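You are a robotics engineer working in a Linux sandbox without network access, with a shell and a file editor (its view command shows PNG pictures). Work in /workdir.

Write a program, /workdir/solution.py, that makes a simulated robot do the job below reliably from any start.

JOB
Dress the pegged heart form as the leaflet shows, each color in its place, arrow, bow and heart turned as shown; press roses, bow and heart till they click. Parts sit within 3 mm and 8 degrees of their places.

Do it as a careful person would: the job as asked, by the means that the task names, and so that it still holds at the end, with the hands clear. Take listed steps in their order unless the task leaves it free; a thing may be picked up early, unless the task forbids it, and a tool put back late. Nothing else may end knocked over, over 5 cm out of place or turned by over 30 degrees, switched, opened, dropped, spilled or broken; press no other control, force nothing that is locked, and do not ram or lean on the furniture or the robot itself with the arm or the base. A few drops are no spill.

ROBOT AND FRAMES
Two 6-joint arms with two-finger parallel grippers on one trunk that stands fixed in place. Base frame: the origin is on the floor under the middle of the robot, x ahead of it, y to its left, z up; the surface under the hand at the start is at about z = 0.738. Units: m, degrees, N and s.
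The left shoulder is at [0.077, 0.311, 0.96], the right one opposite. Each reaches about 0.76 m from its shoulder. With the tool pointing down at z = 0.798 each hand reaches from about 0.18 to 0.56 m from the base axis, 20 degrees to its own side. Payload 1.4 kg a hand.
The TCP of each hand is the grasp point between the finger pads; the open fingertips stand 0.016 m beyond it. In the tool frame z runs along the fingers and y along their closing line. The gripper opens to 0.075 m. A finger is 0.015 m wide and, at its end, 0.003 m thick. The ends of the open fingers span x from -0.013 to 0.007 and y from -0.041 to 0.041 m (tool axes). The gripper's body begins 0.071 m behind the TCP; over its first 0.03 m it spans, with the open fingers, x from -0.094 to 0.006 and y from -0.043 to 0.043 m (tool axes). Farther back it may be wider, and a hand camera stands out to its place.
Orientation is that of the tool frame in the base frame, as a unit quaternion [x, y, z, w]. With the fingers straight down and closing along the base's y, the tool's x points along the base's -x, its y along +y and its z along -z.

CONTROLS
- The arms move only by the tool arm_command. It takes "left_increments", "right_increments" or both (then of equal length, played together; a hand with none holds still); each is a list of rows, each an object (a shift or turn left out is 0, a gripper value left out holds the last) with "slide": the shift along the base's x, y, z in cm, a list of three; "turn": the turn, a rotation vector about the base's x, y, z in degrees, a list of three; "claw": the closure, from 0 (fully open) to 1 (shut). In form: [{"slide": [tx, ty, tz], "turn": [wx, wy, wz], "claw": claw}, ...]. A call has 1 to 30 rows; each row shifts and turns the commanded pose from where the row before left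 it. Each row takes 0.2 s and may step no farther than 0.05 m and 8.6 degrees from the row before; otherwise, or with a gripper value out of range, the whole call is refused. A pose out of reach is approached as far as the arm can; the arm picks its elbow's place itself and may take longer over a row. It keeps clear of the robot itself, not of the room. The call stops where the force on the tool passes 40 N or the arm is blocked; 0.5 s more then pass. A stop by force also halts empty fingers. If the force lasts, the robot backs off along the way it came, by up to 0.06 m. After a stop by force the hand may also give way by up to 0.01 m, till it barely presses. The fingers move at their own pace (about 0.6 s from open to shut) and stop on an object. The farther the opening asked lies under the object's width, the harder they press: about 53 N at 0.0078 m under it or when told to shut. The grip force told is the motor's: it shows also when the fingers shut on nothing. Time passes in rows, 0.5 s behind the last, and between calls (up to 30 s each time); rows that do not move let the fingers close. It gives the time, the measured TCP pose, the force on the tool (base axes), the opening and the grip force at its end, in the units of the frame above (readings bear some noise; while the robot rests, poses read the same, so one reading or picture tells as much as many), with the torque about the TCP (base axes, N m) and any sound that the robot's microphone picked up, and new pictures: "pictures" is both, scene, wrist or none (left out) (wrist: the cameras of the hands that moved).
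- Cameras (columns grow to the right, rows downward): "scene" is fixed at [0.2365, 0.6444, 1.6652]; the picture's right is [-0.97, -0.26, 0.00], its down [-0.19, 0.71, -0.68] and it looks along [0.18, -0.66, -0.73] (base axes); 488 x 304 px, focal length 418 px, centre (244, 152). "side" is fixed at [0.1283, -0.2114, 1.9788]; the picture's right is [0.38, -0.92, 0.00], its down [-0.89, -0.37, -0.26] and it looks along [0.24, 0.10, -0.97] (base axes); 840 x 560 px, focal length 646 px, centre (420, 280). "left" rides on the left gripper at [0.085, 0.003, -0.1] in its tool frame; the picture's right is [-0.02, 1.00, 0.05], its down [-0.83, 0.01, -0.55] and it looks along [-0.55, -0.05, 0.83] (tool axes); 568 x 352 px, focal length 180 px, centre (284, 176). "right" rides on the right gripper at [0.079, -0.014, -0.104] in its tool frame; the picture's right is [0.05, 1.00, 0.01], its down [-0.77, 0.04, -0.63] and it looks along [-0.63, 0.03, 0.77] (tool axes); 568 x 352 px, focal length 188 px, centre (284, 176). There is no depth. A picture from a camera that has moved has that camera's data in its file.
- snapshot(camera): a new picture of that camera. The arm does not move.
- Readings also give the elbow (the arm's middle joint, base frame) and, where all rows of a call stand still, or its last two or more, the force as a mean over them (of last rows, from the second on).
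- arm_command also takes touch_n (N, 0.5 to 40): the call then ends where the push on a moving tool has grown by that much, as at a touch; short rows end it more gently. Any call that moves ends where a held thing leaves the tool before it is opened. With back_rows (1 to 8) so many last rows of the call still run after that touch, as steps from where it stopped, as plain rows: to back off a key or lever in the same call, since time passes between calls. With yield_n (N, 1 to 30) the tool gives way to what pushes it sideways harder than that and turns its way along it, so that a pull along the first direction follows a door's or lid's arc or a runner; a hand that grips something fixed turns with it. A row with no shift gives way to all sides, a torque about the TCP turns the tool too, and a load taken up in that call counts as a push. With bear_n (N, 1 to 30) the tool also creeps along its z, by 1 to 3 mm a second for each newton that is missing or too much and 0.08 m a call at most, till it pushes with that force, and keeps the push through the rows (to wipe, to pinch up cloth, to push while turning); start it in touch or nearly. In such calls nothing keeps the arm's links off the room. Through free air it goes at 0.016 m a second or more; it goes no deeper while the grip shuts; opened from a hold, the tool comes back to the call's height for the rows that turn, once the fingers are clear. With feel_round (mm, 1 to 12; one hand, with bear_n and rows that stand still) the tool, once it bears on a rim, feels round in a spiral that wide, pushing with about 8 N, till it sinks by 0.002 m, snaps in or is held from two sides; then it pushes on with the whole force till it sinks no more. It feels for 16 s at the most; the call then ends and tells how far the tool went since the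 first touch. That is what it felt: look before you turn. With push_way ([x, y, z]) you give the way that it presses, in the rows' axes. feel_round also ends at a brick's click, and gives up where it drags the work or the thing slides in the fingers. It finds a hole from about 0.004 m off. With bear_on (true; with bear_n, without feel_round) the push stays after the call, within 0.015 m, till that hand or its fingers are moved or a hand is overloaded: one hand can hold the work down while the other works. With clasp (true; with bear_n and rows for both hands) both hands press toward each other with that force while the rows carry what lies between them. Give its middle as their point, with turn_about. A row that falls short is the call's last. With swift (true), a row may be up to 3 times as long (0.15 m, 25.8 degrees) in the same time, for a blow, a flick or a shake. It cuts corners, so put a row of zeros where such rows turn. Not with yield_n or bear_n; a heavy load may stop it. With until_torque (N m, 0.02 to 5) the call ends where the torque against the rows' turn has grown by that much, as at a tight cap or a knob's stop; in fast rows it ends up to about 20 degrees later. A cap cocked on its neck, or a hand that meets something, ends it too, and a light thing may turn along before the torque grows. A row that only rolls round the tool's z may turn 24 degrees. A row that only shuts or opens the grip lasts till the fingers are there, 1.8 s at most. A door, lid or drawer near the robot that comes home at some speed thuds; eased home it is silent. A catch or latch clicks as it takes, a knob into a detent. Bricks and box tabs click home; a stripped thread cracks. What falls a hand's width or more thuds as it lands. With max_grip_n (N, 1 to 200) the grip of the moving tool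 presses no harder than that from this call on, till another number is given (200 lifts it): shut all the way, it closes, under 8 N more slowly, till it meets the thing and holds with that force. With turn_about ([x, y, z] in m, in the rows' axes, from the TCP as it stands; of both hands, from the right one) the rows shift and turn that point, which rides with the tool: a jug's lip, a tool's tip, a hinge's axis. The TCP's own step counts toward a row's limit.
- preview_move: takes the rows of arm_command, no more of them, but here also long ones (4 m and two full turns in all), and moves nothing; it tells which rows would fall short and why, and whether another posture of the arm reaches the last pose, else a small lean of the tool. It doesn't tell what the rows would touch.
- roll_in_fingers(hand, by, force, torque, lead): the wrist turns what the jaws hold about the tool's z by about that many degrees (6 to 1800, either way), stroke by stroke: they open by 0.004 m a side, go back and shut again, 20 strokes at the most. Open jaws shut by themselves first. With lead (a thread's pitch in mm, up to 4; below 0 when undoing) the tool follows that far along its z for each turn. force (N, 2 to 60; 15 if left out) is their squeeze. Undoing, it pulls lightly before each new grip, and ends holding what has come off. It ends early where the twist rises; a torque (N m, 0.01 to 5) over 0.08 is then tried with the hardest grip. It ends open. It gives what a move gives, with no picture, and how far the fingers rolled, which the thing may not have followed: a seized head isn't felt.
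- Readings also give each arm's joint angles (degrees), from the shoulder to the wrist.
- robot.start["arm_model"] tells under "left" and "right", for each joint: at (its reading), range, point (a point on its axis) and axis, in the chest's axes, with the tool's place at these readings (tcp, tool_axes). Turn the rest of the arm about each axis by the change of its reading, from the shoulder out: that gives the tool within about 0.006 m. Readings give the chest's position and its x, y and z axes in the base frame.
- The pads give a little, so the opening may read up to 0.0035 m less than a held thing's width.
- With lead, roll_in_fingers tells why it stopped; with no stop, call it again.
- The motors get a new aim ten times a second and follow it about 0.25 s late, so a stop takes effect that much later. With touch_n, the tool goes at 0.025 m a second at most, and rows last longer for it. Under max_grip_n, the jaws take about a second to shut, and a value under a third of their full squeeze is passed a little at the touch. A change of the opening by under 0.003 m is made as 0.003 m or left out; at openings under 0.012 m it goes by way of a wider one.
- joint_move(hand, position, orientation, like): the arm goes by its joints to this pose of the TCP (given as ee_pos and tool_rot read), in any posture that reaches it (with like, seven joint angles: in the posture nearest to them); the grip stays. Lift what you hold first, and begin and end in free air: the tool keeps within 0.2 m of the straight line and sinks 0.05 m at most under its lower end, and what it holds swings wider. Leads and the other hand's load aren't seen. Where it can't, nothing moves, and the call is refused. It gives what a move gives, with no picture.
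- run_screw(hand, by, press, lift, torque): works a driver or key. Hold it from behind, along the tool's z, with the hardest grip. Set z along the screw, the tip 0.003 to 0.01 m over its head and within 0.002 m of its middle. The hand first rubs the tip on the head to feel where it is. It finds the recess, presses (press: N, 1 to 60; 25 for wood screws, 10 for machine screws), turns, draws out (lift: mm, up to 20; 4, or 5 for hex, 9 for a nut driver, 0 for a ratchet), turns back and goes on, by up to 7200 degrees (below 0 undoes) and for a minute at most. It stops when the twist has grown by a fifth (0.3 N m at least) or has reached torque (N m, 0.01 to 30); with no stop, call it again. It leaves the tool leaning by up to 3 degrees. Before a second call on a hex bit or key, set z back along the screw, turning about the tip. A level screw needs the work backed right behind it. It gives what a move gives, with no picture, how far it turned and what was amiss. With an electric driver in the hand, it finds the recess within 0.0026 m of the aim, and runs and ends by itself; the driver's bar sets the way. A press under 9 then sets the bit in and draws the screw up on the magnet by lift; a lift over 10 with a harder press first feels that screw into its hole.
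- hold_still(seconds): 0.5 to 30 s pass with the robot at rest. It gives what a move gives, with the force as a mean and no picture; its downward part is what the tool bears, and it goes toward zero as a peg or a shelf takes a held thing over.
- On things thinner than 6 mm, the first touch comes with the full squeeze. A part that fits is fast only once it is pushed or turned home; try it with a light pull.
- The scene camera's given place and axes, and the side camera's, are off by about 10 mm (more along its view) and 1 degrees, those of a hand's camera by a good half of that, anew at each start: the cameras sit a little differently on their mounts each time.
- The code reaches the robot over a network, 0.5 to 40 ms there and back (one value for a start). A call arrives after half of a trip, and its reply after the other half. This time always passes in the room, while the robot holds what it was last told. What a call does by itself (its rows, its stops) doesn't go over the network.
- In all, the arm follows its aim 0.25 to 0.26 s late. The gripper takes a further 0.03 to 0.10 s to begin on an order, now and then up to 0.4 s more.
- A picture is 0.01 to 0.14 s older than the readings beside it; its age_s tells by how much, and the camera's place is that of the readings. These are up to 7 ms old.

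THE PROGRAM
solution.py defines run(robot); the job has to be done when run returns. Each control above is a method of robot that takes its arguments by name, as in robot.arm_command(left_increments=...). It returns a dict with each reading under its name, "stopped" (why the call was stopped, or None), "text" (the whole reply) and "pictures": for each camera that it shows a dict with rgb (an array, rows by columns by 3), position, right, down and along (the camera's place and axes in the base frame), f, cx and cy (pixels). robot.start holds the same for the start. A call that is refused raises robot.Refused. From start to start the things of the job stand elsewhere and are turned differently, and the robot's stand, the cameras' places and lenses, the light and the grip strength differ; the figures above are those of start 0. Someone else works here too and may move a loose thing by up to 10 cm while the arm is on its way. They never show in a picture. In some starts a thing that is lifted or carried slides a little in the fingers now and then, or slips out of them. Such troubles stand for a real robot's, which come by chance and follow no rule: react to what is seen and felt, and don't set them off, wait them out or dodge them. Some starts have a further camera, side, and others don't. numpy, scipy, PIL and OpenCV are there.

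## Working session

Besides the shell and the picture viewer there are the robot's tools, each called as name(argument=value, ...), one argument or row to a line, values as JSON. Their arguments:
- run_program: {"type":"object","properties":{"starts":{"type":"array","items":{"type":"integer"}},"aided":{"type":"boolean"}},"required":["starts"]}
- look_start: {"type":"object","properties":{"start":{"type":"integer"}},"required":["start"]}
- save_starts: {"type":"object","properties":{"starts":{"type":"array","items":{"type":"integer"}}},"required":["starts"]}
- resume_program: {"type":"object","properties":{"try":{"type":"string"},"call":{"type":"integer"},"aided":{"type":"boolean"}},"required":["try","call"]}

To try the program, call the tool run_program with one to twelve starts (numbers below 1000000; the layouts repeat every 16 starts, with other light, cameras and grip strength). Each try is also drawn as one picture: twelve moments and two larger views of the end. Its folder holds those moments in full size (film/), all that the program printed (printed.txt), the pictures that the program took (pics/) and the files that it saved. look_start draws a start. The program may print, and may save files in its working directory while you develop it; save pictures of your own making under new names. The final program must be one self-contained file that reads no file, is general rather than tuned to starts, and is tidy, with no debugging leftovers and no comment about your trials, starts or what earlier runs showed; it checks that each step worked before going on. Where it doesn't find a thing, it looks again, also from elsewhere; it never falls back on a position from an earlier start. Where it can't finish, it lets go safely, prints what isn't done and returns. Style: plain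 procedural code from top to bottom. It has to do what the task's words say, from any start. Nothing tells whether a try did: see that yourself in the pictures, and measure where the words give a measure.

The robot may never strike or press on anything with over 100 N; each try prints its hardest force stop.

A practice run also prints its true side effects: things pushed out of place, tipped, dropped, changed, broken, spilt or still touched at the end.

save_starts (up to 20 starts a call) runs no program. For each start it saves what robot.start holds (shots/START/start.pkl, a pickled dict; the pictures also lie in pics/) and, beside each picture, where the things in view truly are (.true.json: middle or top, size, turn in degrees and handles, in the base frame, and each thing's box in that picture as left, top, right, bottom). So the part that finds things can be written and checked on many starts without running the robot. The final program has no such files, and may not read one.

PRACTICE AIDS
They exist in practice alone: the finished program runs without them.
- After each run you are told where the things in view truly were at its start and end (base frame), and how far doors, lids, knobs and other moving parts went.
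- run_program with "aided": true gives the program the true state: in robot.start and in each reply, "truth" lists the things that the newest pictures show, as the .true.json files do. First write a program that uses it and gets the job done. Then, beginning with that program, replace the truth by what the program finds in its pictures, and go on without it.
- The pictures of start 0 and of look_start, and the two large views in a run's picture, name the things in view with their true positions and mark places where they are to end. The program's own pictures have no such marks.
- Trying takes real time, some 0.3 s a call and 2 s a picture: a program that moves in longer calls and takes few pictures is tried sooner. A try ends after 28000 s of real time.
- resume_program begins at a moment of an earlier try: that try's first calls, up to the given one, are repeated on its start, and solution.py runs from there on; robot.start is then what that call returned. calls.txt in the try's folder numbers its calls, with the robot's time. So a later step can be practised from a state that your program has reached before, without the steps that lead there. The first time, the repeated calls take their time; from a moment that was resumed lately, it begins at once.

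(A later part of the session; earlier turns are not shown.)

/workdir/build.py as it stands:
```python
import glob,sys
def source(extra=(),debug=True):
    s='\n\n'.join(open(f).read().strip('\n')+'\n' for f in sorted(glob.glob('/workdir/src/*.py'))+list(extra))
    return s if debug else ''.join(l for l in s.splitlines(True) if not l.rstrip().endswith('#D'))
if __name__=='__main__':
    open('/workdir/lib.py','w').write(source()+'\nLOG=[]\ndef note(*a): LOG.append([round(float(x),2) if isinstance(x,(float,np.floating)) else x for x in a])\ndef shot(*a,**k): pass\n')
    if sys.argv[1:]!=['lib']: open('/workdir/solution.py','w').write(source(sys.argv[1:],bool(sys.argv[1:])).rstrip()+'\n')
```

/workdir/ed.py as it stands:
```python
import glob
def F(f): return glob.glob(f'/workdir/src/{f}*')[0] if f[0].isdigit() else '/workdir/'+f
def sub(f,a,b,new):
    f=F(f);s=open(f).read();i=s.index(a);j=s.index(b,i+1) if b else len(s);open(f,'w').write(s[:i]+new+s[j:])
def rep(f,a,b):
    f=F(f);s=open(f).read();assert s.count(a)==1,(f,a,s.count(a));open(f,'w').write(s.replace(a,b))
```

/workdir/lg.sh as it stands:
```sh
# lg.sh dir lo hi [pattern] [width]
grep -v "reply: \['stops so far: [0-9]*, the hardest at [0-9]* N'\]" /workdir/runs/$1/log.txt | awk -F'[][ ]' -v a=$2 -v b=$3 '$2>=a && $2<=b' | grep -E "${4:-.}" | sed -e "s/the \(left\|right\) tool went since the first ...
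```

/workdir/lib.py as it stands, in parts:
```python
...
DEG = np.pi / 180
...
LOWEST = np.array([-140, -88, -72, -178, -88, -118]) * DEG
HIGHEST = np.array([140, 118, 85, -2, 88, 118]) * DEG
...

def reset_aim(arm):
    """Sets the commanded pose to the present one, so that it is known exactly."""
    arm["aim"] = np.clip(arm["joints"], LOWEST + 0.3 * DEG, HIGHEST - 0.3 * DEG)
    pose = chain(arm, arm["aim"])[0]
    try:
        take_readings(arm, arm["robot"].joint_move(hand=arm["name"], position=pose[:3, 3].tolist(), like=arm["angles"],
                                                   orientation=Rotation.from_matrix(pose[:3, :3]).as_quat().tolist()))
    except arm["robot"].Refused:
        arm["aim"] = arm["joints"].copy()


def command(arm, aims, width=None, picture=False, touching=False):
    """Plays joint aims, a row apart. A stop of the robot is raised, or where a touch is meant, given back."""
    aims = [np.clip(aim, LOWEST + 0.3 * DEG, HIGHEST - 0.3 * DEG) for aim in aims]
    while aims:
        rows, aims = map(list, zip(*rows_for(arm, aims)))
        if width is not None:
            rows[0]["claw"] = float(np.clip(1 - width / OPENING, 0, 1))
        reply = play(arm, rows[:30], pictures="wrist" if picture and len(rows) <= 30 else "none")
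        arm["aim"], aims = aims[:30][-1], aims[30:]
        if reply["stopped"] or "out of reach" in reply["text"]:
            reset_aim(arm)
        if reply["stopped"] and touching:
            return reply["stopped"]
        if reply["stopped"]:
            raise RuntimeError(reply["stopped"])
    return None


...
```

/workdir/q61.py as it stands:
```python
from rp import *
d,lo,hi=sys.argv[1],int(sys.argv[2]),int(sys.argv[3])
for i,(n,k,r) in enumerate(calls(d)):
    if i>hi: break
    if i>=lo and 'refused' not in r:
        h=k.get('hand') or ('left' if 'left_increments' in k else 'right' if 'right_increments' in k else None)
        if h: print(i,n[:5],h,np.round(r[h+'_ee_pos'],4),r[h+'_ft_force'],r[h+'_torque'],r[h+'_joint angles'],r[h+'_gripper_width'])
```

View /workdir/v/m.png

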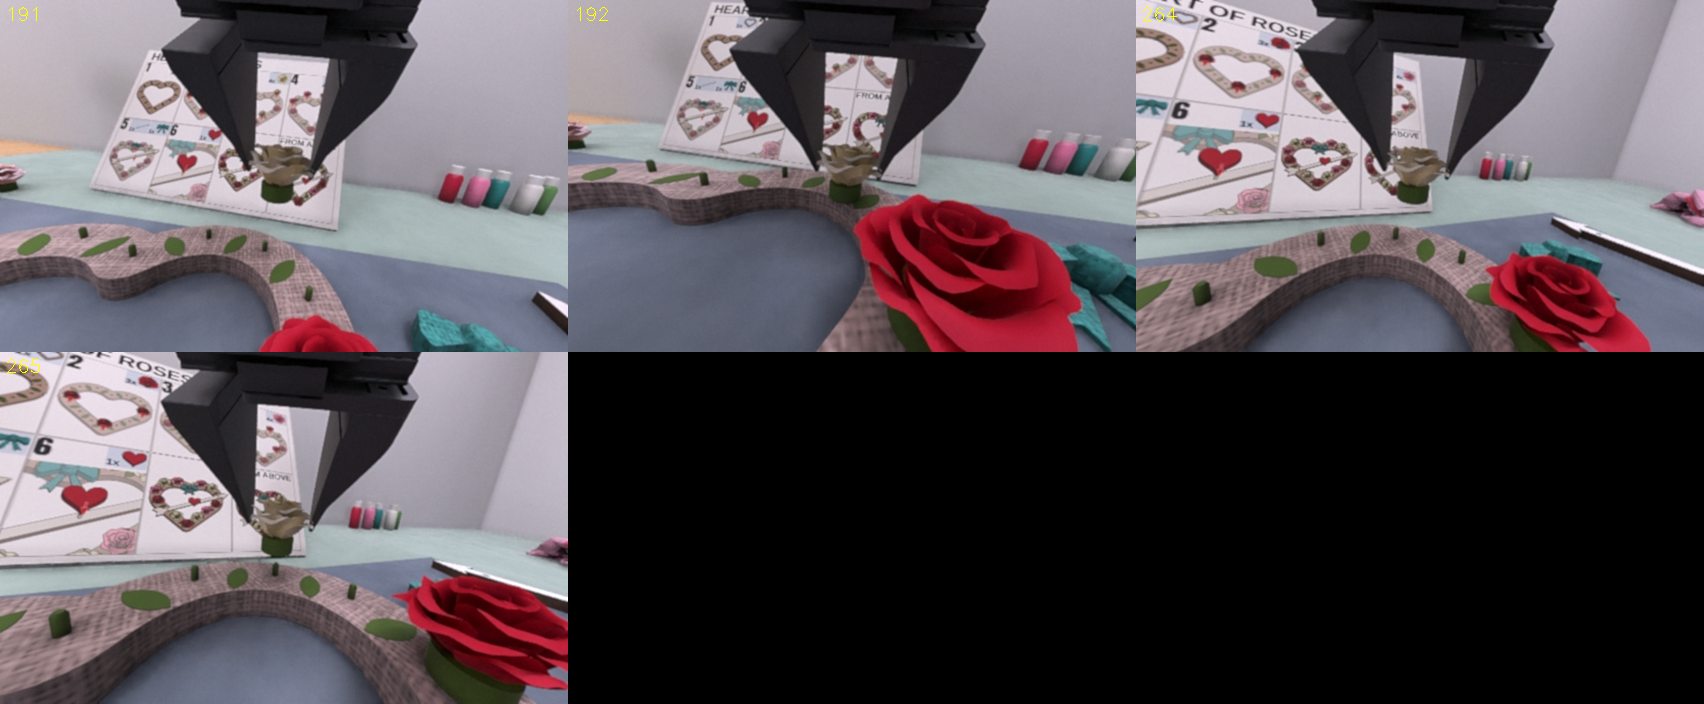

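```bash
cd /workdir && cat > e54.py <<'E'
from ed import *
rep('20','''def reset_aim(arm):''','''def within_range(joints):
    """The nearest aim that the arm can take; where the elbow can't stretch, the shoulder keeps the hand's height."""
    limited = np.clip(joints, LOWEST + 0.3 * DEG, HIGHEST - 0.3 * DEG)
    return limited - np.eye(6)[1] * max(limited[2] - joints[2], 0) / 2


def reset_aim(arm):''')
rep('20','''    arm["aim"] = np.clip(arm["joints"], LOWEST + 0.3 * DEG, HIGHEST - 0.3 * DEG)
''','''    arm["aim"] = within_range(arm["joints"])
''')
rep('20','''    aims = [np.clip(aim, LOWEST + 0.3 * DEG, HIGHEST - 0.3 * DEG) for aim in aims]
''','''    aims = [within_range(aim) for aim in aims]
''')
E
python3 e54.py; python3 build.py lib; ./lg.sh 035_start3024 322 340 "" 190 | head -24; python3 q61.py 035_start3024 326 336 | cut -c1-170; echo; ./lg.sh 035_start3033 436 451 "" 190 | head -14; python3 q61.py 035_start3033 440 449 | cut -c1-170; echo; ./lg.sh 035_start3033 539 600 "=====\|sight\|GONE\|found" 190 | head -24
```

```text
[323 649] grip [-0.21 0.34 -0.24] 1.3221 [ 0.75 -0.08 -0.21 -0. -0.13 0. ] 0.5783 slide 0.2582 0.0413 
[323 649] form [ 0.87 3.49 0.53 0.09 -0.07 0.18] 0.9159
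[324 650] grip [0.45 0.55 0.57] 1.2147 [-1.17 -0.01 1.11 0. -0.03 0. ] 0.6265 slide 0.5622 0.0413 
[324 650] form [-1.82 -0.07 4. 0.09 0.65 -0.55] 0.6718
[324 650] before [-1.95 -0.65 4.37 0.17 0.12 0.61]
[325 652] steered 1 [0. 0.4 0. 0.68 0.05 0. ]
[326 654] dab [-0.37 0.59] [-0.35 -0.38 -2.6 ] 7.5
[327 656] dab [-0.63 1.38] [-1.09 -0.53 -2.47] 9.3
[328 658] dab [-0.74 1.55] [ 4.04 3.3 -2.27] 8.0
[329 660] dab [-0.74 1.55] [-3.97 1.34 -2.83] 9.9
[330 663] reply: ['the force on the tool passed its limit at 40 N (the readings are from after the stop)
[332 665] lowered [-0.06 -0.08 -0.1 ] 0.0035 [-2.9 -0.2 5.5]
[333 682] reply: [' [0.0007, 0.0013, -0.0005]']
[333 682] felt [ 1.2 0.2 -1.03] 0
[335 684] grip [0.14 0.67 0.25] 0.6637 [ 0.74 -0.15 1.91 -0. 0.02 -0. ] 0.1905 slide 2.6677 0.0411 
[335 684] form [ 0.35 -0.98 0.34 -0.1 -0.47 -0.33] 0.6281
[335 684] LOWERED 0 [ 3.52 2.11 11.55 -4.08 -0.27 0.71] [-1.1 0. 4.6]
[336 685] grip [-0.53 0.33 -0.7 ] 1.1825 [-3.83 0.12 0.85 0. 0.05 0. ] 0.3735 slide 1.2393 0.0411 
[336 685] form [ 1.07 1.07 1.85 -0.02 0.29 0.68] 0.6887
[336 685] before [-3.45 -0.6 7.54 -0.52 -0.71 -0.45]
326 arm_c right [ 0.38 -0.29  0.8 ] [-3.6, 0.3, 7.5] [0.02, 0.0, -0.05] [10.7, 20.7, 0.0, 126.0, 25.2, 120.9, 68.0] 0.0413
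327 arm_c right [ 0.38 -0.29  0.8 ] [-3.3, 0.4, 9.3] [0.04, -0.06, -0.02] [10.8, 20.7, 0.0, 125.9, 25.7, 120.7, 68.0] 0.0413
328 arm_c right [ 0.38 -0.29  0.8 ] [-1.2, 1.9, 8.0] [0.01, 0.08, -0.02] [10.8, 20.7, 0.0, 125.8, 24.5, 119.8, 68.0] 0.0413
329 arm_c right [ 0.38 -0.29  0.8 ] [-3.8, 0.9, 9.9] [0.0, -0.02, -0.01] [11.0, 20.6, 0.0, 125.7, 26.5, 120.3, 68.0] 0.0413
330 arm_c right [ 0.38 -0.29  0.8 ] [0.2, 0.1, 1.2] [-0.02, 0.01, 0.04] [11.1, 20.8, 0.0, 125.7, 25.1, 120.4, 68.0] 0.0413
331 joint right [ 0.38 -0.29  0.8 ] [0.0, -0.4, 1.3] [0.02, 0.02, -0.01] [11.1, 20.7, 0.0, 125.7, 25.1, 120.4, 68.0] 0.0413
332 arm_c right [ 0.38 -0.29  0.8 ] [-2.9, -0.2, 5.5] [0.03, 0.01, -0.01] [11.1, 20.8, 0.0, 125.7, 25.1, 120.4, 68.0] 0.0413
333 arm_c right [ 0.38 -0.29  0.8 ] [-3.5, -1.6, 11.0] [-0.1, 0.0, -0.04] [13.8, 22.1, 0.0, 125.5, 25.4, 125.5, 70.8] 0.0411
334 joint right [ 0.38 -0.29  0.8 ] [-0.2, 0.8, 4.2] [0.02, 0.03, 0.0] [13.9, 22.1, 0.0, 125.5, 25.2, 126.0, 70.6] 0.0411
335 arm_c right [ 0.38 -0.29  0.8 ] [-1.1, 0.0, 4.6] [0.05, 0.05, 0.02] [13.9, 22.1, 0.0, 125.5, 25.3, 126.0, 70.6] 0.0411
336 arm_c right [ 0.37 -0.29  0.81] [0.2, 0.0, 0.7] [-0.02, 0.0, -0.02] [11.9, 18.5, 0.0, 127.1, 26.3, 122.0, 70.0] 0.0411

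[437 872] grip [ 0.1 -0.23 0.09] 1.2977 [ 0.56 0.02 -0.23 -0. -0.14 -0. ] 0.575 slide 0.0842 0.0416 
[437 872] form [-2.13 1.07 0.68 0.04 -0.2 0.04] 0.7707
[438 874] grip [ 0.81 -0.66 0.88] 0.8426 [-0.94 -0.09 -0.76 0. 0.05 -0. ] 0.443 slide 1.3947 0.0416 
[438 874] form [ 0.79 0.26 2.49 0.19 -0.42 0.04] 0.7937
[438 874] before [-6.37 -0.84 4.06 -0.22 1.4 0.09]
[444 882] steered 6 [0. 0.27 0. 0.98 0.01 0. ]
[445 884] reply: ['the force on the tool passed its limit at 40 N (the readings are from after the stop)
[447 887] lowered [-0.16 -0.04 -0.34] 0.0057 [-0.8 -1.2 4.5]
[448 891] reply: [' [0.002, -0.0006, -0.0097]', 'heard: snap', 'it sank and bears again, or is held from two sides
[448 891] felt [ 2.27 -0.67 -9.43] 1
[451 895] mounted pink rose 1 [0.] 0.3789
[451 895] ===== arrow [ 30.84 -73.1 ] R tilt8>10 roll32>-72 w16 x-45 bank3 =1.0
440 arm_c right [ 0.45 -0.21  0.8 ] [-0.5, 0.5, -0.4] [0.01, 0.03, 0.01] [15.9, 26.7, 0.0, 118.1, 9.0, 103.8, 25.8] 0.0416
441 arm_c right [ 0.45 -0.21  0.8 ] [-0.5, -0.5, -0.1] [0.01, 0.06, 0.0] [15.9, 26.7, 0.0, 118.1, 9.0, 103.8, 25.8] 0.0416
442 arm_c right [ 0.45 -0.21  0.8 ] [0.5, -0.4, -0.1] [-0.04, 0.04, 0.01] [15.9, 26.7, 0.0, 118.1, 9.0, 103.8, 25.8] 0.0416
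443 arm_c right [ 0.45 -0.21  0.8 ] [0.5, 0.9, 0.3] [0.0, 0.01, 0.01] [15.9, 26.7, 0.0, 118.1, 9.0, 103.8, 25.8] 0.0416
444 arm_c right [ 0.45 -0.21  0.8 ] [0.6, 0.6, -0.5] [0.01, 0.02, 0.01] [15.9, 26.7, 0.0, 118.1, 9.1, 103.8, 25.8] 0.0416
445 arm_c right [ 0.45 -0.21  0.79] [-0.1, 0.4, 2.0] [-0.02, 0.05, 0.0] [15.9, 27.8, 0.0, 118.1, 9.2, 103.7, 25.8] 0.0416
446 joint right [ 0.45 -0.21  0.79] [-0.2, 0.3, 0.3] [-0.02, 0.06, 0.0] [15.9, 27.8, 0.0, 118.1, 9.2, 103.7, 25.7] 0.0416
447 arm_c right [ 0.45 -0.21  0.79] [-0.8, -1.2, 4.5] [0.0, 0.03, -0.03] [15.9, 27.8, 0.0, 118.1, 9.2, 103.7, 25.8] 0.0416
448 arm_c right [ 0.45 -0.21  0.78] [-0.1, 1.5, 4.6] [-0.3, 0.37, -0.05] [15.9, 29.4, 0.0, 118.6, 6.6, 104.2, 25.7] 0.0416
449 joint right [ 0.45 -0.21  0.78] [0.8, 1.3, 2.8] [-0.41, 0.33, -0.09] [15.9, 29.4, 0.0, 118.6, 6.6, 104.2, 25.7] 0.0416
```

```bash
cd /workdir && ls && cat build.py && wc -l src/* && python3 build.py dev.py && ls -la solution.py
```

```text
W.py
__pycache__
a1.py
bowv.pkl
build.py
c1.py
c2.py
c3.py
c4.py
c5.py
calls.py
col.pkl
dabs.pkl
dev.py
e1.py
e2.py
e20.py
e3.py
e30.py
e31.py
e32.py
e4.py
e40.py
e41.py
e42.py
e43.py
e44.py
e5.py
e50.py
e51.py
e52.py
e53.py
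e54.py
e6.py
e7.py
e8.py
e9.py
e_res.py
ed.py
eps.pkl
f0.py
f1.py
f2.py
f3.py
f4.py
fake.py
formavg.npy
fviews.pkl
g0.py
g1.py
g2.py
gcams.pkl
gfit.pkl
k0.py
kin.py
l1
l2
last.sh
leaf.py
leaf2.py
leaf3.py
lg.sh
lib.py
log.txt
m.py
mont.py
o0.pkl
o1
o1.pkl
o1.txt
o2
o2.txt
p1.py
p2.py
p3.py
pics
plot.py
q1.py
q10.py
q11.py
q12.py
q13.py
q14.py
q15.py
q16.py
q17.py
q18.py
q19.py
q2.py
q20.py
q21.py
q22.py
q23.py
q24.py
q25.py
q3.py
q30.py
q31.py
q32.py
q33.py
q34.py
q35.py
q36.py
q4.py
q40.py
q41.py
q42.py
q43.py
q44.py
q45.py
q46.py
q47.py
q48.py
q49.py
q5.py
q50.py
q51.py
q52.py
q53.py
q54.py
q55.py
q56.py
q57.py
q58.py
q59.py
q6.py
q60.py
q61.py
q62.py
q63.py
q64.py
q65.py
q66.py
q67.py
q68.py
q69.py
q7.py
q70.py
q71.py
q72.py
q73.py
q74.py
q75.py
q76.py
q77.py
q78.py
q79.py
q8.py
q80.py
q81.py
q82.py
q83.py
q84.py
q85.py
q86.py
q87.py
q88.py
q89.py
q9.py
q90.py
q91.py
res.sh
rp.py
runs
shots
sights
sm.py
solution.py
src
src_v2
src_v3
src_v4
src_v5
src_v6
src_v7
src_v8
src_v9
start0
strain.pkl
t1.py
t2.py
t3.py
tr.py
tt.py
v
vis.py
worlds
wviews.pkl
import glob,sys
def source(extra=(),debug=True):
    s='\n\n'.join(open(f).read().strip('\n')+'\n' for f in sorted(glob.glob('/workdir/src/*.py'))+list(extra))
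    return s if debug else ''.join(l for l in s.splitlines(True) if not l.rstrip().endswith('#D'))
if __name__=='__main__':
    open('/workdir/lib.py','w').write(source()+'\nLOG=[]\ndef note(*a): LOG.append([round(float(x),2) if isinstance(x,(float,np.floating)) else x for x in a])\ndef shot(*a,**k): pass\n')
    if sys.argv[1:]!=['lib']: open('/workdir/solution.py','w').write(source(sys.argv[1:],bool(sys.argv[1:])).rstrip()+'\n')
   110 src/10_base.py
    88 src/15_shapes.py
   235 src/20_arm.py
   153 src/25_space.py
   212 src/30_vision.py
   139 src/40_calib.py
   120 src/45_survey.py
   132 src/50_parts.py
   270 src/55_find.py
   268 src/60_plan.py
   282 src/70_handle.py
   137 src/80_job.py
  2146 total
-rw-r--r-- 1 agent agent 117558 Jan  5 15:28 solution.py
```

```bash
cd /workdir && cat src/10_base.py src/15_shapes.py src/20_arm.py
```

```text
"""Dresses the pegged heart form with roses, arrow, bow and heart, as the leaflet shows.

Poses are 4 x 4 matrices in the base frame. Shapes are given in mm for a kit of nominal size;
the size of the kit at hand is measured.
"""
import itertools

import cv2
import numpy as np
from scipy.optimize import least_squares, linprog
from scipy.spatial.transform import Rotation

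MM = 0.001
DEG = np.pi / 180
UP = np.array([0.0, 0.0, 1.0])
DOWN = np.diag([-1.0, 1.0, -1.0])
inv = np.linalg.inv
norm = np.linalg.norm


# ---------------------------------------------------------------- geometry

def spin(axis, angle):
    """Rotation matrix about the x (0), y (1) or z (2) axis."""
    c, s = np.cos(angle), np.sin(angle)
    if axis == 0:
        return np.array([[1, 0, 0], [0, c, -s], [0, s, c]])
    if axis == 1:
        return np.array([[c, 0, s], [0, 1, 0], [-s, 0, c]])
    return np.array([[c, -s, 0], [s, c, 0], [0, 0, 1]])


def frame(point, rotation=np.eye(3)):
    pose = np.eye(4)
    pose[:3, :3] = rotation
    pose[:3, 3] = point
    return pose


def rotation_of(vector):
    return cv2.Rodrigues(np.array(vector, float))[0]


def vector_of(rotation):
    return Rotation.from_matrix(rotation).as_rotvec()


def twist(change):
    """Pose from a shift and a rotation vector."""
    return frame(change[:3], rotation_of(change[3:6]))


def nudged(pose, change):
    """The pose shifted along, and turned about its own origin round, the base axes."""
    return frame(pose[:3, 3] + change[:3], rotation_of(change[3:6]) @ pose[:3, :3])


def between(start, end):
    """The change that nudges one pose to another."""
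    return np.r_[end[:3, 3] - start[:3, 3], vector_of(end[:3, :3] @ start[:3, :3].T)]


def raised(pose, height):
    return frame(pose[:3, 3] + height * UP, pose[:3, :3])


def carry(pose, points):
    return np.asarray(points) @ pose[:3, :3].T + pose[:3, 3]


def heading(pose):
    return np.arctan2(pose[1, 0], pose[0, 0])


def lean(pose):
    return np.arccos(np.clip(pose[2, 2], -1, 1))


def unit(vectors):
    return vectors / (norm(vectors, axis=-1, keepdims=True) + 1e-12)


def jacobian(function, x, step=1e-5):
    value = function(x)
    return value, np.array([(function(x + step * e) - value) / step for e in np.eye(len(x))]).T


def circle(radius, centre=(0, 0), count=24):
    angles = np.arange(count) * 2 * np.pi / count
    return np.c_[np.cos(angles), np.sin(angles)] * radius + centre


def layers(outline, *heights):
    """Copies of a flat outline at the given heights."""
    return np.vstack([np.c_[outline, np.full(len(outline), float(z))] for z in heights])


def depth_in(outline, point):
    """How far a point lies inside an outline, seen from above."""
    return cv2.pointPolygonTest(outline, (float(point[0]), float(point[1])), True)


def box(xs, ys, zs):
    return np.array(list(itertools.product(xs, ys, zs)), float)


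def turned(*profile):
    """Corners of a round body, from its radii and their heights."""
    return np.vstack([layers(circle(radius), height) for radius, height in profile])


# ---------------------------------------------------------------- the kit

# The form's frame lies in its top face, with y from the tip to the lobes. Leaves (x, y, slant) and pegs
# run anticlockwise from the tip.
RIGHT_LEAVES = np.array([[20.1, -100.6, -31.3], [60.3, -60.4, -59.2], [99.9, -19.5, -29.6], [125.2, 28.2, -26.5],
                         [117.4, 79.4, 43.6], [77.2, 112.1, 58.0], [25.5, 109.5, -52.4]])
LEAVES = np.vstack([RIGHT_LEAVES, RIGHT_LEAVES[::-1] * [-1, 1, -1]])
RIGHT_PEGS = np.array([[0, -120.6], [40.2, -80.4], [80.4, -40.2], [119.3, 1.1], [131.2, 55.3], [103.6, 103.5],
                       [50.8, 120.8], [0, 98.4]])
PEGS = np.vstack([RIGHT_PEGS, RIGHT_PEGS[6:0:-1] * [-1, 1]])
PEG_RADIUS, PEG_TOP, FORM_HEIGHT = 2.5, 9.2, 20
LOBE_CENTRE, LOBE_RADIUS, HALF_BAND = np.array([54.9, 43.4]), 77.1, 22.0


def band_line(offset, sweep=115, length=0.98):
    """Points and outward normals along the form's band, that far outside its middle line."""
    angles = np.linspace(-45, sweep, 16) * DEG
    normals = np.c_[np.cos(angles), np.sin(angles)]
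    points = LOBE_CENTRE + normals * (LOBE_RADIUS + offset)
    run = np.linspace(0.05, length, 14)[:, None] * (LOBE_CENTRE[0] + LOBE_RADIUS * normals[0, 0])
    points, normals = np.vstack([points, points[0] - run]), np.vstack([normals, normals[0] + 0 * run])
    return np.vstack([points, points * [-1, 1]]), np.vstack([normals, normals * [-1, 1]])


def form_edges():
    """The edges in the form's top face: for each kind its map's name, points and outward normals."""
    t = np.linspace(-0.75, 0.75, 6)
    points, normals = [], []
    for (x, y, slant), side in itertools.product(LEAVES, (1, -1)):
        turn = spin(2, slant * DEG)[:2, :2]
        points.append(np.c_[16.5 * t, side * 7 * (1 - t * t)] @ turn.T + [x, y])
        normals.append(unit(np.c_[14 * t / 16.5, side + 0 * t]) @ turn.T)
    outer, inner = band_line(HALF_BAND), band_line(-HALF_BAND, 125, 0.85)
    return [("green", layers(np.vstack(points), 0), layers(np.vstack(normals), 0)),
            ("warm", layers(np.vstack([outer[0], inner[0]]), 0), layers(np.vstack([outer[1], -inner[1]]), 0))]


FORM_EDGES, BAND = form_edges(), layers(band_line(HALF_BAND)[0], 0, -FORM_HEIGHT)

# A part's frame lies in its bottom face, at its hole; the arrow's lies under its peg, with x toward the head.
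# Its shape is a list of convex pieces, each with the name of the map in which it stands out.
HEART_LOBE = np.array([[6, -15.3], [21.9, 0.3], [24.8, 6.4], [25.5, 9.7], [25.2, 13.1], [24, 16.3], [22, 19.2],
                       [19.2, 21.4], [16, 22.7], [12.5, 22.9], [9.2, 22.1], [6.2, 20.5], [3.8, 18.4], [2, 15.8],
                       [0, 9.7], [0, -15.3]])
BOW_LOOP = np.array([[9.9, 5.3], [28.3, 6.6], [32.6, 2.7], [34.4, -11.7], [29.2, -18.2], [7.8, -4.8]])
BOW_TAIL = np.array([[9.1, -7.5], [25.1, -39.9], [16.7, -36.5], [13.2, -44.5], [2.1, -11.4]])
FEATHER = np.array([[-156.4, 0], [-168.3, 19.4], [-139.7, 19.4], [-127.8, 8.2], [-127.8, 0]])
SHAFT = np.linspace(-127.8, 132.2, 9)
ARROW_TOP, ARROW_PEG_TOP, ARROW_HOLES = 11.7, 6.7, np.array([[116.0, 0], [-116.0, 0]])
BLOOM_WIDTH, BLOOM_HEIGHT = 44, 27
MIDDLES = {"rose": BLOOM_HEIGHT, "heart": 7.5, "bow": 9}
ROSE_TILTS = {0: 0.0, 30: 0.25, 62: 0.15, 98: 0.25, 148: 0.15, 180: 0.15}    # how a rose may lie, each with a penalty
SHAPES = {
    "rose": [("dark green", turned((11.5, 0), (11.5, 14.1))),
             ("pale", turned((11.5, 14.1), (22.5, 27), (17.6, 33), (7, 38)))],
    "heart": [("red", layers(outline, 0, 15))
              for outline in (HEART_LOBE, HEART_LOBE * [-1, 1], [[6, -15.3], [-6, -15.3], [0, -22.9], [0, 0]])],
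    "bow": [("teal", turned((8.6, 0), (10.5, 12), (9.9, 17), (7, 21.5)))]
    + [("teal", layers(BOW_LOOP * [side, 1], 0.4, 16.8)) for side in (1, -1)]
    + [("teal", layers(BOW_TAIL[corners] * [side, 1], 1.8, 2.6))
       for side in (1, -1) for corners in ([0, 1, 2, 4], [0, 2, 3, 4])],
    "arrow": [("pale", layers([[a, 8.2], [b, 8.2], [a, -8.2], [b, -8.2]], ARROW_TOP)) for a, b in zip(SHAFT, SHAFT[1:])]
    + [("pale", layers(outline, ARROW_TOP))
       for outline in (FEATHER, FEATHER * [1, -1], [[132.2, 20.2], [132.2, -20.2], [168.2, 0]])]
    + [("dark", layers(circle(2.8, hole), ARROW_TOP + 0.01)) for hole in ARROW_HOLES]}
MATERIALS = {"red rose": "red", "pink rose": "pale", "cream rose": "pale",
             "heart": "red", "bow": "teal", "arrow": "pale"}

# The room that a part takes, as round-ended bars: the two ends, the radius, bottom and top.
BULK = {"rose": [((0, 0), (0, 0), 12, 0, 38), ((0, 0), (0, 0), 18, 16, 36), ((0, 0), (0, 0), 22.5, 22, 33)],
        "heart": [((-12, 10), (12, 10), 13.5, 0, 15), ((0, -11), (0, 0), 12, 0, 15)],
        "bow": [((-22, -5), (22, -5), 13, 0, 17), ((0, 0), (0, 0), 10.5, 0, 22), ((-13, -32), (13, -32), 12, 0, 2.5)],
        "arrow": [((-160, 0), (160, 0), 8.2, 0, 12), ((-152, 0), (-143, 0), 22, 0, 12), ((142, 0), (142, 0), 21, 0, 12),
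                  ((0, 0), (0, 0), 2.5, 0, 21)],
        "form": [(a, b, HALF_BAND, -FORM_HEIGHT, 0) for a, b in zip(PEGS, np.roll(PEGS, 1, 0))]
        + [(peg, peg, PEG_RADIUS, 0, PEG_TOP) for peg in PEGS]}

TABLE_HEIGHT, BOARD_THICKNESS = 0.738, 8.7 * MM    # the first is only a guess to begin the measuring with
LEAFLET_WIDTH, LEAFLET_HEIGHT, LEAFLET_LEAN = 0.4, 0.3, 25 * DEG

# The leaflet's steps: which part goes where in the form's frame (x, y, z in mm, turn).
ARROW_RUN, ARROW_MIDDLE = PEGS[4] - PEGS[12], (PEGS[4] + PEGS[12]) / 2
STEPS = [(colour + " rose", (*PEGS[peg], 0, 0))
         for colour, pegs in (("red", (3, 11, 0)), ("cream", (5, 9, 1, 13)), ("pink", (6, 8, 2, 10))) for peg in pegs]
STEPS += [("arrow", (*ARROW_MIDDLE, 0, np.arctan2(ARROW_RUN[1], ARROW_RUN[0]))), ("bow", (*PEGS[7], 0, 0)),
          ("heart", (*ARROW_MIDDLE, ARROW_TOP, 0))]


# ---------------------------------------------------------------- arms

LINKS = np.array([[0, 0, 0], [20, 0, 0], [0, 0, 264], [245, 0, 60], [0, 0, -74], [0, 0, 0]]) * MM
AXES = (2, 1, 1, 1, 0, 2)
WRIST_TO_TCP = np.array([44, 0, 166.3]) * MM
LOWEST = np.array([-140, -88, -72, -178, -88, -118]) * DEG
HIGHEST = np.array([140, 118, 85, -2, 88, 118]) * DEG
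FRICTION = np.array([0.35, 0.58, 1.1, 0.8, 0.6, 0.6]) * DEG        # by how much a joint trails its aim
BACKLASH = np.array([0.17, 0.09, 0.03, 0.05, 0.12, 0.07]) * DEG    # by how much a link trails its motor
FLEX = np.array([0, 0.06, 0.15, 0.3, 0.17, 0]) * DEG               # per N m of the arm's own weight
STIFFNESS = np.array([80, 80, 80, 10, 10, 10])                     # N m for each radian off the aim
OPENING = 75 * MM
PLATE_FRONT = 0.16                                                 # of the plate on which the arms stand


def chain(arm, joints):
    """Tool pose, joint places and joint axes of the ideal arm."""
    point, rotation, places, axes = arm["base"], np.eye(3), [], []
    for link, axis, angle in zip(LINKS, AXES, joints):
        point = point + rotation @ link
        rotation = rotation @ spin(axis, angle)
        places.append(point)
        axes.append(rotation[:, axis])
    rotation = rotation @ DOWN
    return frame(point + rotation @ WRIST_TO_TCP, rotation), np.array(places), np.array(axes)


def stance_of(arm, pose):
    """A tool pose as the arm's swing, the wrist's reach and height, and its pitch, yaw and roll."""
    wrist = pose[:3, 3] - pose[:3, :3] @ WRIST_TO_TCP - arm["base"]
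    swing = np.arctan2(wrist[1], wrist[0])
    m = spin(2, -swing) @ pose[:3, :3] @ DOWN
    pitch = np.arctan2(m[0, 2], m[2, 2])
    reach = np.hypot(wrist[0], wrist[1]) - LINKS[1, 0] - LINKS[4, 2] * np.sin(pitch)
    height = wrist[2] - LINKS[4, 2] * np.cos(pitch)
    return np.array([swing, reach, height, pitch, -np.arcsin(np.clip(m[1, 2], -1, 1)), np.arctan2(m[1, 0], m[1, 1])])


def joints_of(stance):
    """Joint angles of a stance; out of reach, those of the arm stretched toward it."""
    swing, reach, height, pitch, yaw, roll = stance
    upper, fore = LINKS[2, 2], np.hypot(LINKS[3, 0], LINKS[3, 2])
    bend = np.arccos(np.clip((reach ** 2 + height ** 2 - upper ** 2 - fore ** 2) / (2 * upper * fore), -1, 1))
    shoulder = np.arctan2(reach, height) - np.arctan2(fore * np.sin(bend), upper + fore * np.cos(bend))
    elbow = bend - np.arctan2(LINKS[3, 0], LINKS[3, 2])
    return np.array([swing, shoulder, elbow, pitch - shoulder - elbow, yaw, roll])


def joint_room(joints):
    """How far the joint nearest to an end of its range is from it."""
    return min((joints - LOWEST).min(), (HIGHEST - joints).min())


def weight_torques(arm, joints):
    pose, places, axes = chain(arm, joints)
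    middles = np.vstack([(places[1:4] + places[2:5]) / 2, places[4] + 0.055 * pose[:3, 2]])
    borne = np.array([1.3, 1.0, 0.45, 1.0]) * 9.8 * (np.arange(6)[:, None] <= np.array([1, 2, 3, 5]))
    lever = borne @ middles - borne.sum(1)[:, None] * places
    return axes[:, 1] * lever[:, 0] - axes[:, 0] * lever[:, 1]


def friction(arm, joints):
    """By how much the joints trail their aims; the shoulder does so the more, the more it bears."""
    return FRICTION + np.eye(6)[1] * 0.085 * DEG * np.abs(weight_torques(arm, joints))


def joint_errors(arm, joints, slack, errors):
    return errors[:6] + (FLEX + np.r_[0, errors[9:13], 0]) * weight_torques(arm, joints) - BACKLASH * slack


def true_pose(arm, joints, slack=0.0, errors=None):
    """Where the tool truly is at these readings, by the arm's measured errors."""
    errors = arm["errors"] if errors is None else errors
    pose = chain(arm, joints + joint_errors(arm, joints, slack, errors))[0]
    pose[:3, 3] += errors[6:9]
    return pose


def readings_for(arm, pose):
    """The joint readings at which the tool truly has this pose."""
    joints = joints_of(stance_of(arm, frame(pose[:3, 3] - arm["errors"][6:9], pose[:3, :3])))
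    return joints - joint_errors(arm, joints, 0.0, arm["errors"])


def motion_matrix(arm, joints, point):
    """Shift of a point that rides with the tool, and the tool's turn, for a turn of each joint."""
    _, places, axes = chain(arm, joints)
    return np.vstack([np.cross(axes, point - places).T, axes.T])


def take_readings(arm, reply):
    name = arm["name"]
    signs = [-1, 1, 1, 1, 1, 1] if name == "left" else [1, 1, 1, 1, -1, -1]
    joints = (np.delete(reply[name + "_joint angles"], 2) - [0, 0, 90, 90, 90, 0]) * DEG * signs
    read = frame(reply[name + "_ee_pos"], Rotation.from_quat(reply[name + "_tool_rot"]).as_matrix())
    chest = frame(reply["chest position"], Rotation.from_matrix(np.transpose(reply["chest axes"])).as_matrix())
    read = frame(arm["chest"]) @ inv(chest) @ read
    pose = chain(arm, joints)[0]
    weights = np.repeat([5.0, 0.5], 3)
    system = np.vstack([weights[:, None] * motion_matrix(arm, joints, pose[:3, 3]), np.eye(6)])
    joints = joints + np.linalg.lstsq(system, np.r_[weights * between(pose, read), np.zeros(6)], rcond=None)[0]
    arm["slack"] = np.clip(arm["slack"] + (joints - arm.get("joints", joints)) / BACKLASH, -1, 1)
    arm.update(joints=joints, angles=list(reply[name + "_joint angles"]), width=reply[name + "_gripper_width"],
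               force=np.array(reply[name + "_ft_force"]), pose=true_pose(arm, joints, arm["slack"]))
    if arm["load"]:
        arm["load"]["pose"] = arm["pose"] @ arm["grip"]
    arm["picture"] = reply.get("pictures", {}).get(name)
    arm["clicks"] += "snap" in reply["text"] or "click" in reply["text"]


def new_arm(robot, name):
    start = robot.start
    foot = start["arm_model"][name]["point"][0]
    arm = dict(robot=robot, name=name, side=1 if name == "left" else -1, errors=np.zeros(13), slack=np.zeros(6),
               base=np.array(start["chest position"]) + [foot[0], foot[1], 0], chest=start["chest position"],
               clicks=0, load=None, plan=None, failures=[], balance=np.ones(3, np.float32))
    take_readings(arm, start)
    picture = arm["picture"]
    axes = Rotation.from_matrix(np.array([picture["right"], picture["down"], picture["along"]]).T).as_matrix()
    arm["mount"] = inv(chain(arm, arm["joints"])[0]) @ frame(picture["position"], axes)
    arm.update(aim=arm["joints"].copy(), field=np.arctan(picture["cy"] / picture["f"]))
    return arm


def rows_for(arm, aims):
    """Rows that take the commanded pose through these joint aims, each with the aim at its end."""
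    rows, last = [], arm["aim"]
    for aim in aims:
        for count in itertools.count(2):
            stages = np.linspace(last, aim, count)
            steps = [between(chain(arm, a)[0], chain(arm, b)[0]) for a, b in zip(stages, stages[1:])]
            if all(norm(step[:3]) < 0.048 and norm(step[3:]) < 8.4 * DEG for step in steps):
                break
        rows += [(dict(slide=(step[:3] * 100).tolist(), turn=(step[3:] / DEG).tolist()), stage)
                 for step, stage in zip(steps, stages[1:])]
        last = aim
    return rows


def play(arm, rows, **options):
    reply = arm["robot"].arm_command(**{arm["name"] + "_increments": rows}, **options)
    take_readings(arm, reply)
    return reply


def within_range(joints):
    """The nearest aim that the arm can take; where the elbow can't stretch, the shoulder keeps the hand's height."""
    limited = np.clip(joints, LOWEST + 0.3 * DEG, HIGHEST - 0.3 * DEG)
    return limited - np.eye(6)[1] * max(limited[2] - joints[2], 0) / 2


def reset_aim(arm):
    """Sets the commanded pose to the present one, so that it is known exactly."""
    arm["aim"] = within_range(arm["joints"])
    pose = chain(arm, arm["aim"])[0]
    try:
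        take_readings(arm, arm["robot"].joint_move(hand=arm["name"], position=pose[:3, 3].tolist(), like=arm["angles"],
                                                   orientation=Rotation.from_matrix(pose[:3, :3]).as_quat().tolist()))
    except arm["robot"].Refused:
        arm["aim"] = arm["joints"].copy()


def command(arm, aims, width=None, picture=False, touching=False):
    """Plays joint aims, a row apart. A stop of the robot is raised, or where a touch is meant, given back."""
    aims = [within_range(aim) for aim in aims]
    while aims:
        rows, aims = map(list, zip(*rows_for(arm, aims)))
        if width is not None:
            rows[0]["claw"] = float(np.clip(1 - width / OPENING, 0, 1))
        reply = play(arm, rows[:30], pictures="wrist" if picture and len(rows) <= 30 else "none")
        arm["aim"], aims = aims[:30][-1], aims[30:]
        if reply["stopped"] or "out of reach" in reply["text"]:
            reset_aim(arm)
        if reply["stopped"] and touching:
            return reply["stopped"]
        if reply["stopped"]:
            raise RuntimeError(reply["stopped"])
    return None


def stay(arm, rows=1, **options):
    command(arm, [arm["aim"]] * rows, **options)


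def follow(arm, path, rest=1, **options):
    """Goes through joint readings, aiming each joint ahead by what its friction holds back, and ends without strain."""
    aims, last, lead = [], arm["joints"], np.zeros(6)
    for joints in path:
        lead = np.where(np.abs(joints - last) > 0.05 * DEG, friction(arm, joints) * np.sign(joints - last), 0.8 * lead)
        aims.append(joints + lead)
        last = joints
    command(arm, aims + aims[-1:] * rest + [last], **options)


def glide(arm, goal, step=0.012, **options):
    """Takes the tool along a straight line."""
    start = arm["pose"]
    change = between(start, goal)
    count = int(max(norm(change[:3]) / step, norm(change[3:]) / (5 * DEG))) + 1
    follow(arm, [readings_for(arm, nudged(start, change * (i + 1) / count)) for i in range(count)], **options)


def shift_joints(arm, change, **options):
    """Turns some joints a little, while friction holds the others."""
    aim = arm["aim"] + change
    command(arm, [aim + np.sign(change) * friction(arm, aim)] * 3 + [aim], **options)


def is_blocked(arm):
    """Whether the hand presses on something and stays well behind its aim."""
    return norm(arm["force"]) > 6 and norm(between(chain(arm, arm["joints"])[0], chain(arm, arm["aim"])[0])[:3]) > 0.015


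def steer(arm, grip, goal, lever, tolerance, above=0.0):
    """Brings a frame that rides with the tool to a goal, by the shoulder and the wrist, whose joints move finely.

    The heading counts as at the end of the lever. Told to stay above the goal, it stops where the shoulder alone can
    let the frame down on it."""
    weights = np.array([1, 1, 1, 0, 0, lever])
    tolerances = np.r_[1, max(tolerance, above / 2), 1, [tolerance] * 3]
    for _ in range(8):
        if is_blocked(arm):
            note("BLOCKED", arm["force"])  #D
            command(arm, np.linspace(arm["aim"], arm["joints"], 3)[1:])
            break
        pose = arm["pose"] @ grip
        effect = weights[:, None] * motion_matrix(arm, arm["joints"], pose[:3, 3]) * [0, 1, 0, 1, 1, lever > 0]
        change = np.linalg.lstsq(effect, weights * between(pose, goal), rcond=1e-6)[0]
        change[1] += above / effect[2, 1]
        misses = np.abs(change) * norm(effect, axis=0) / tolerances
        if misses.max() < 1:
            break
        shift_joints(arm, np.clip(0.8 * change * (misses > 0.7), -4 * DEG, 4 * DEG))
    note("steered", _, locals().get("misses"))  #D
```

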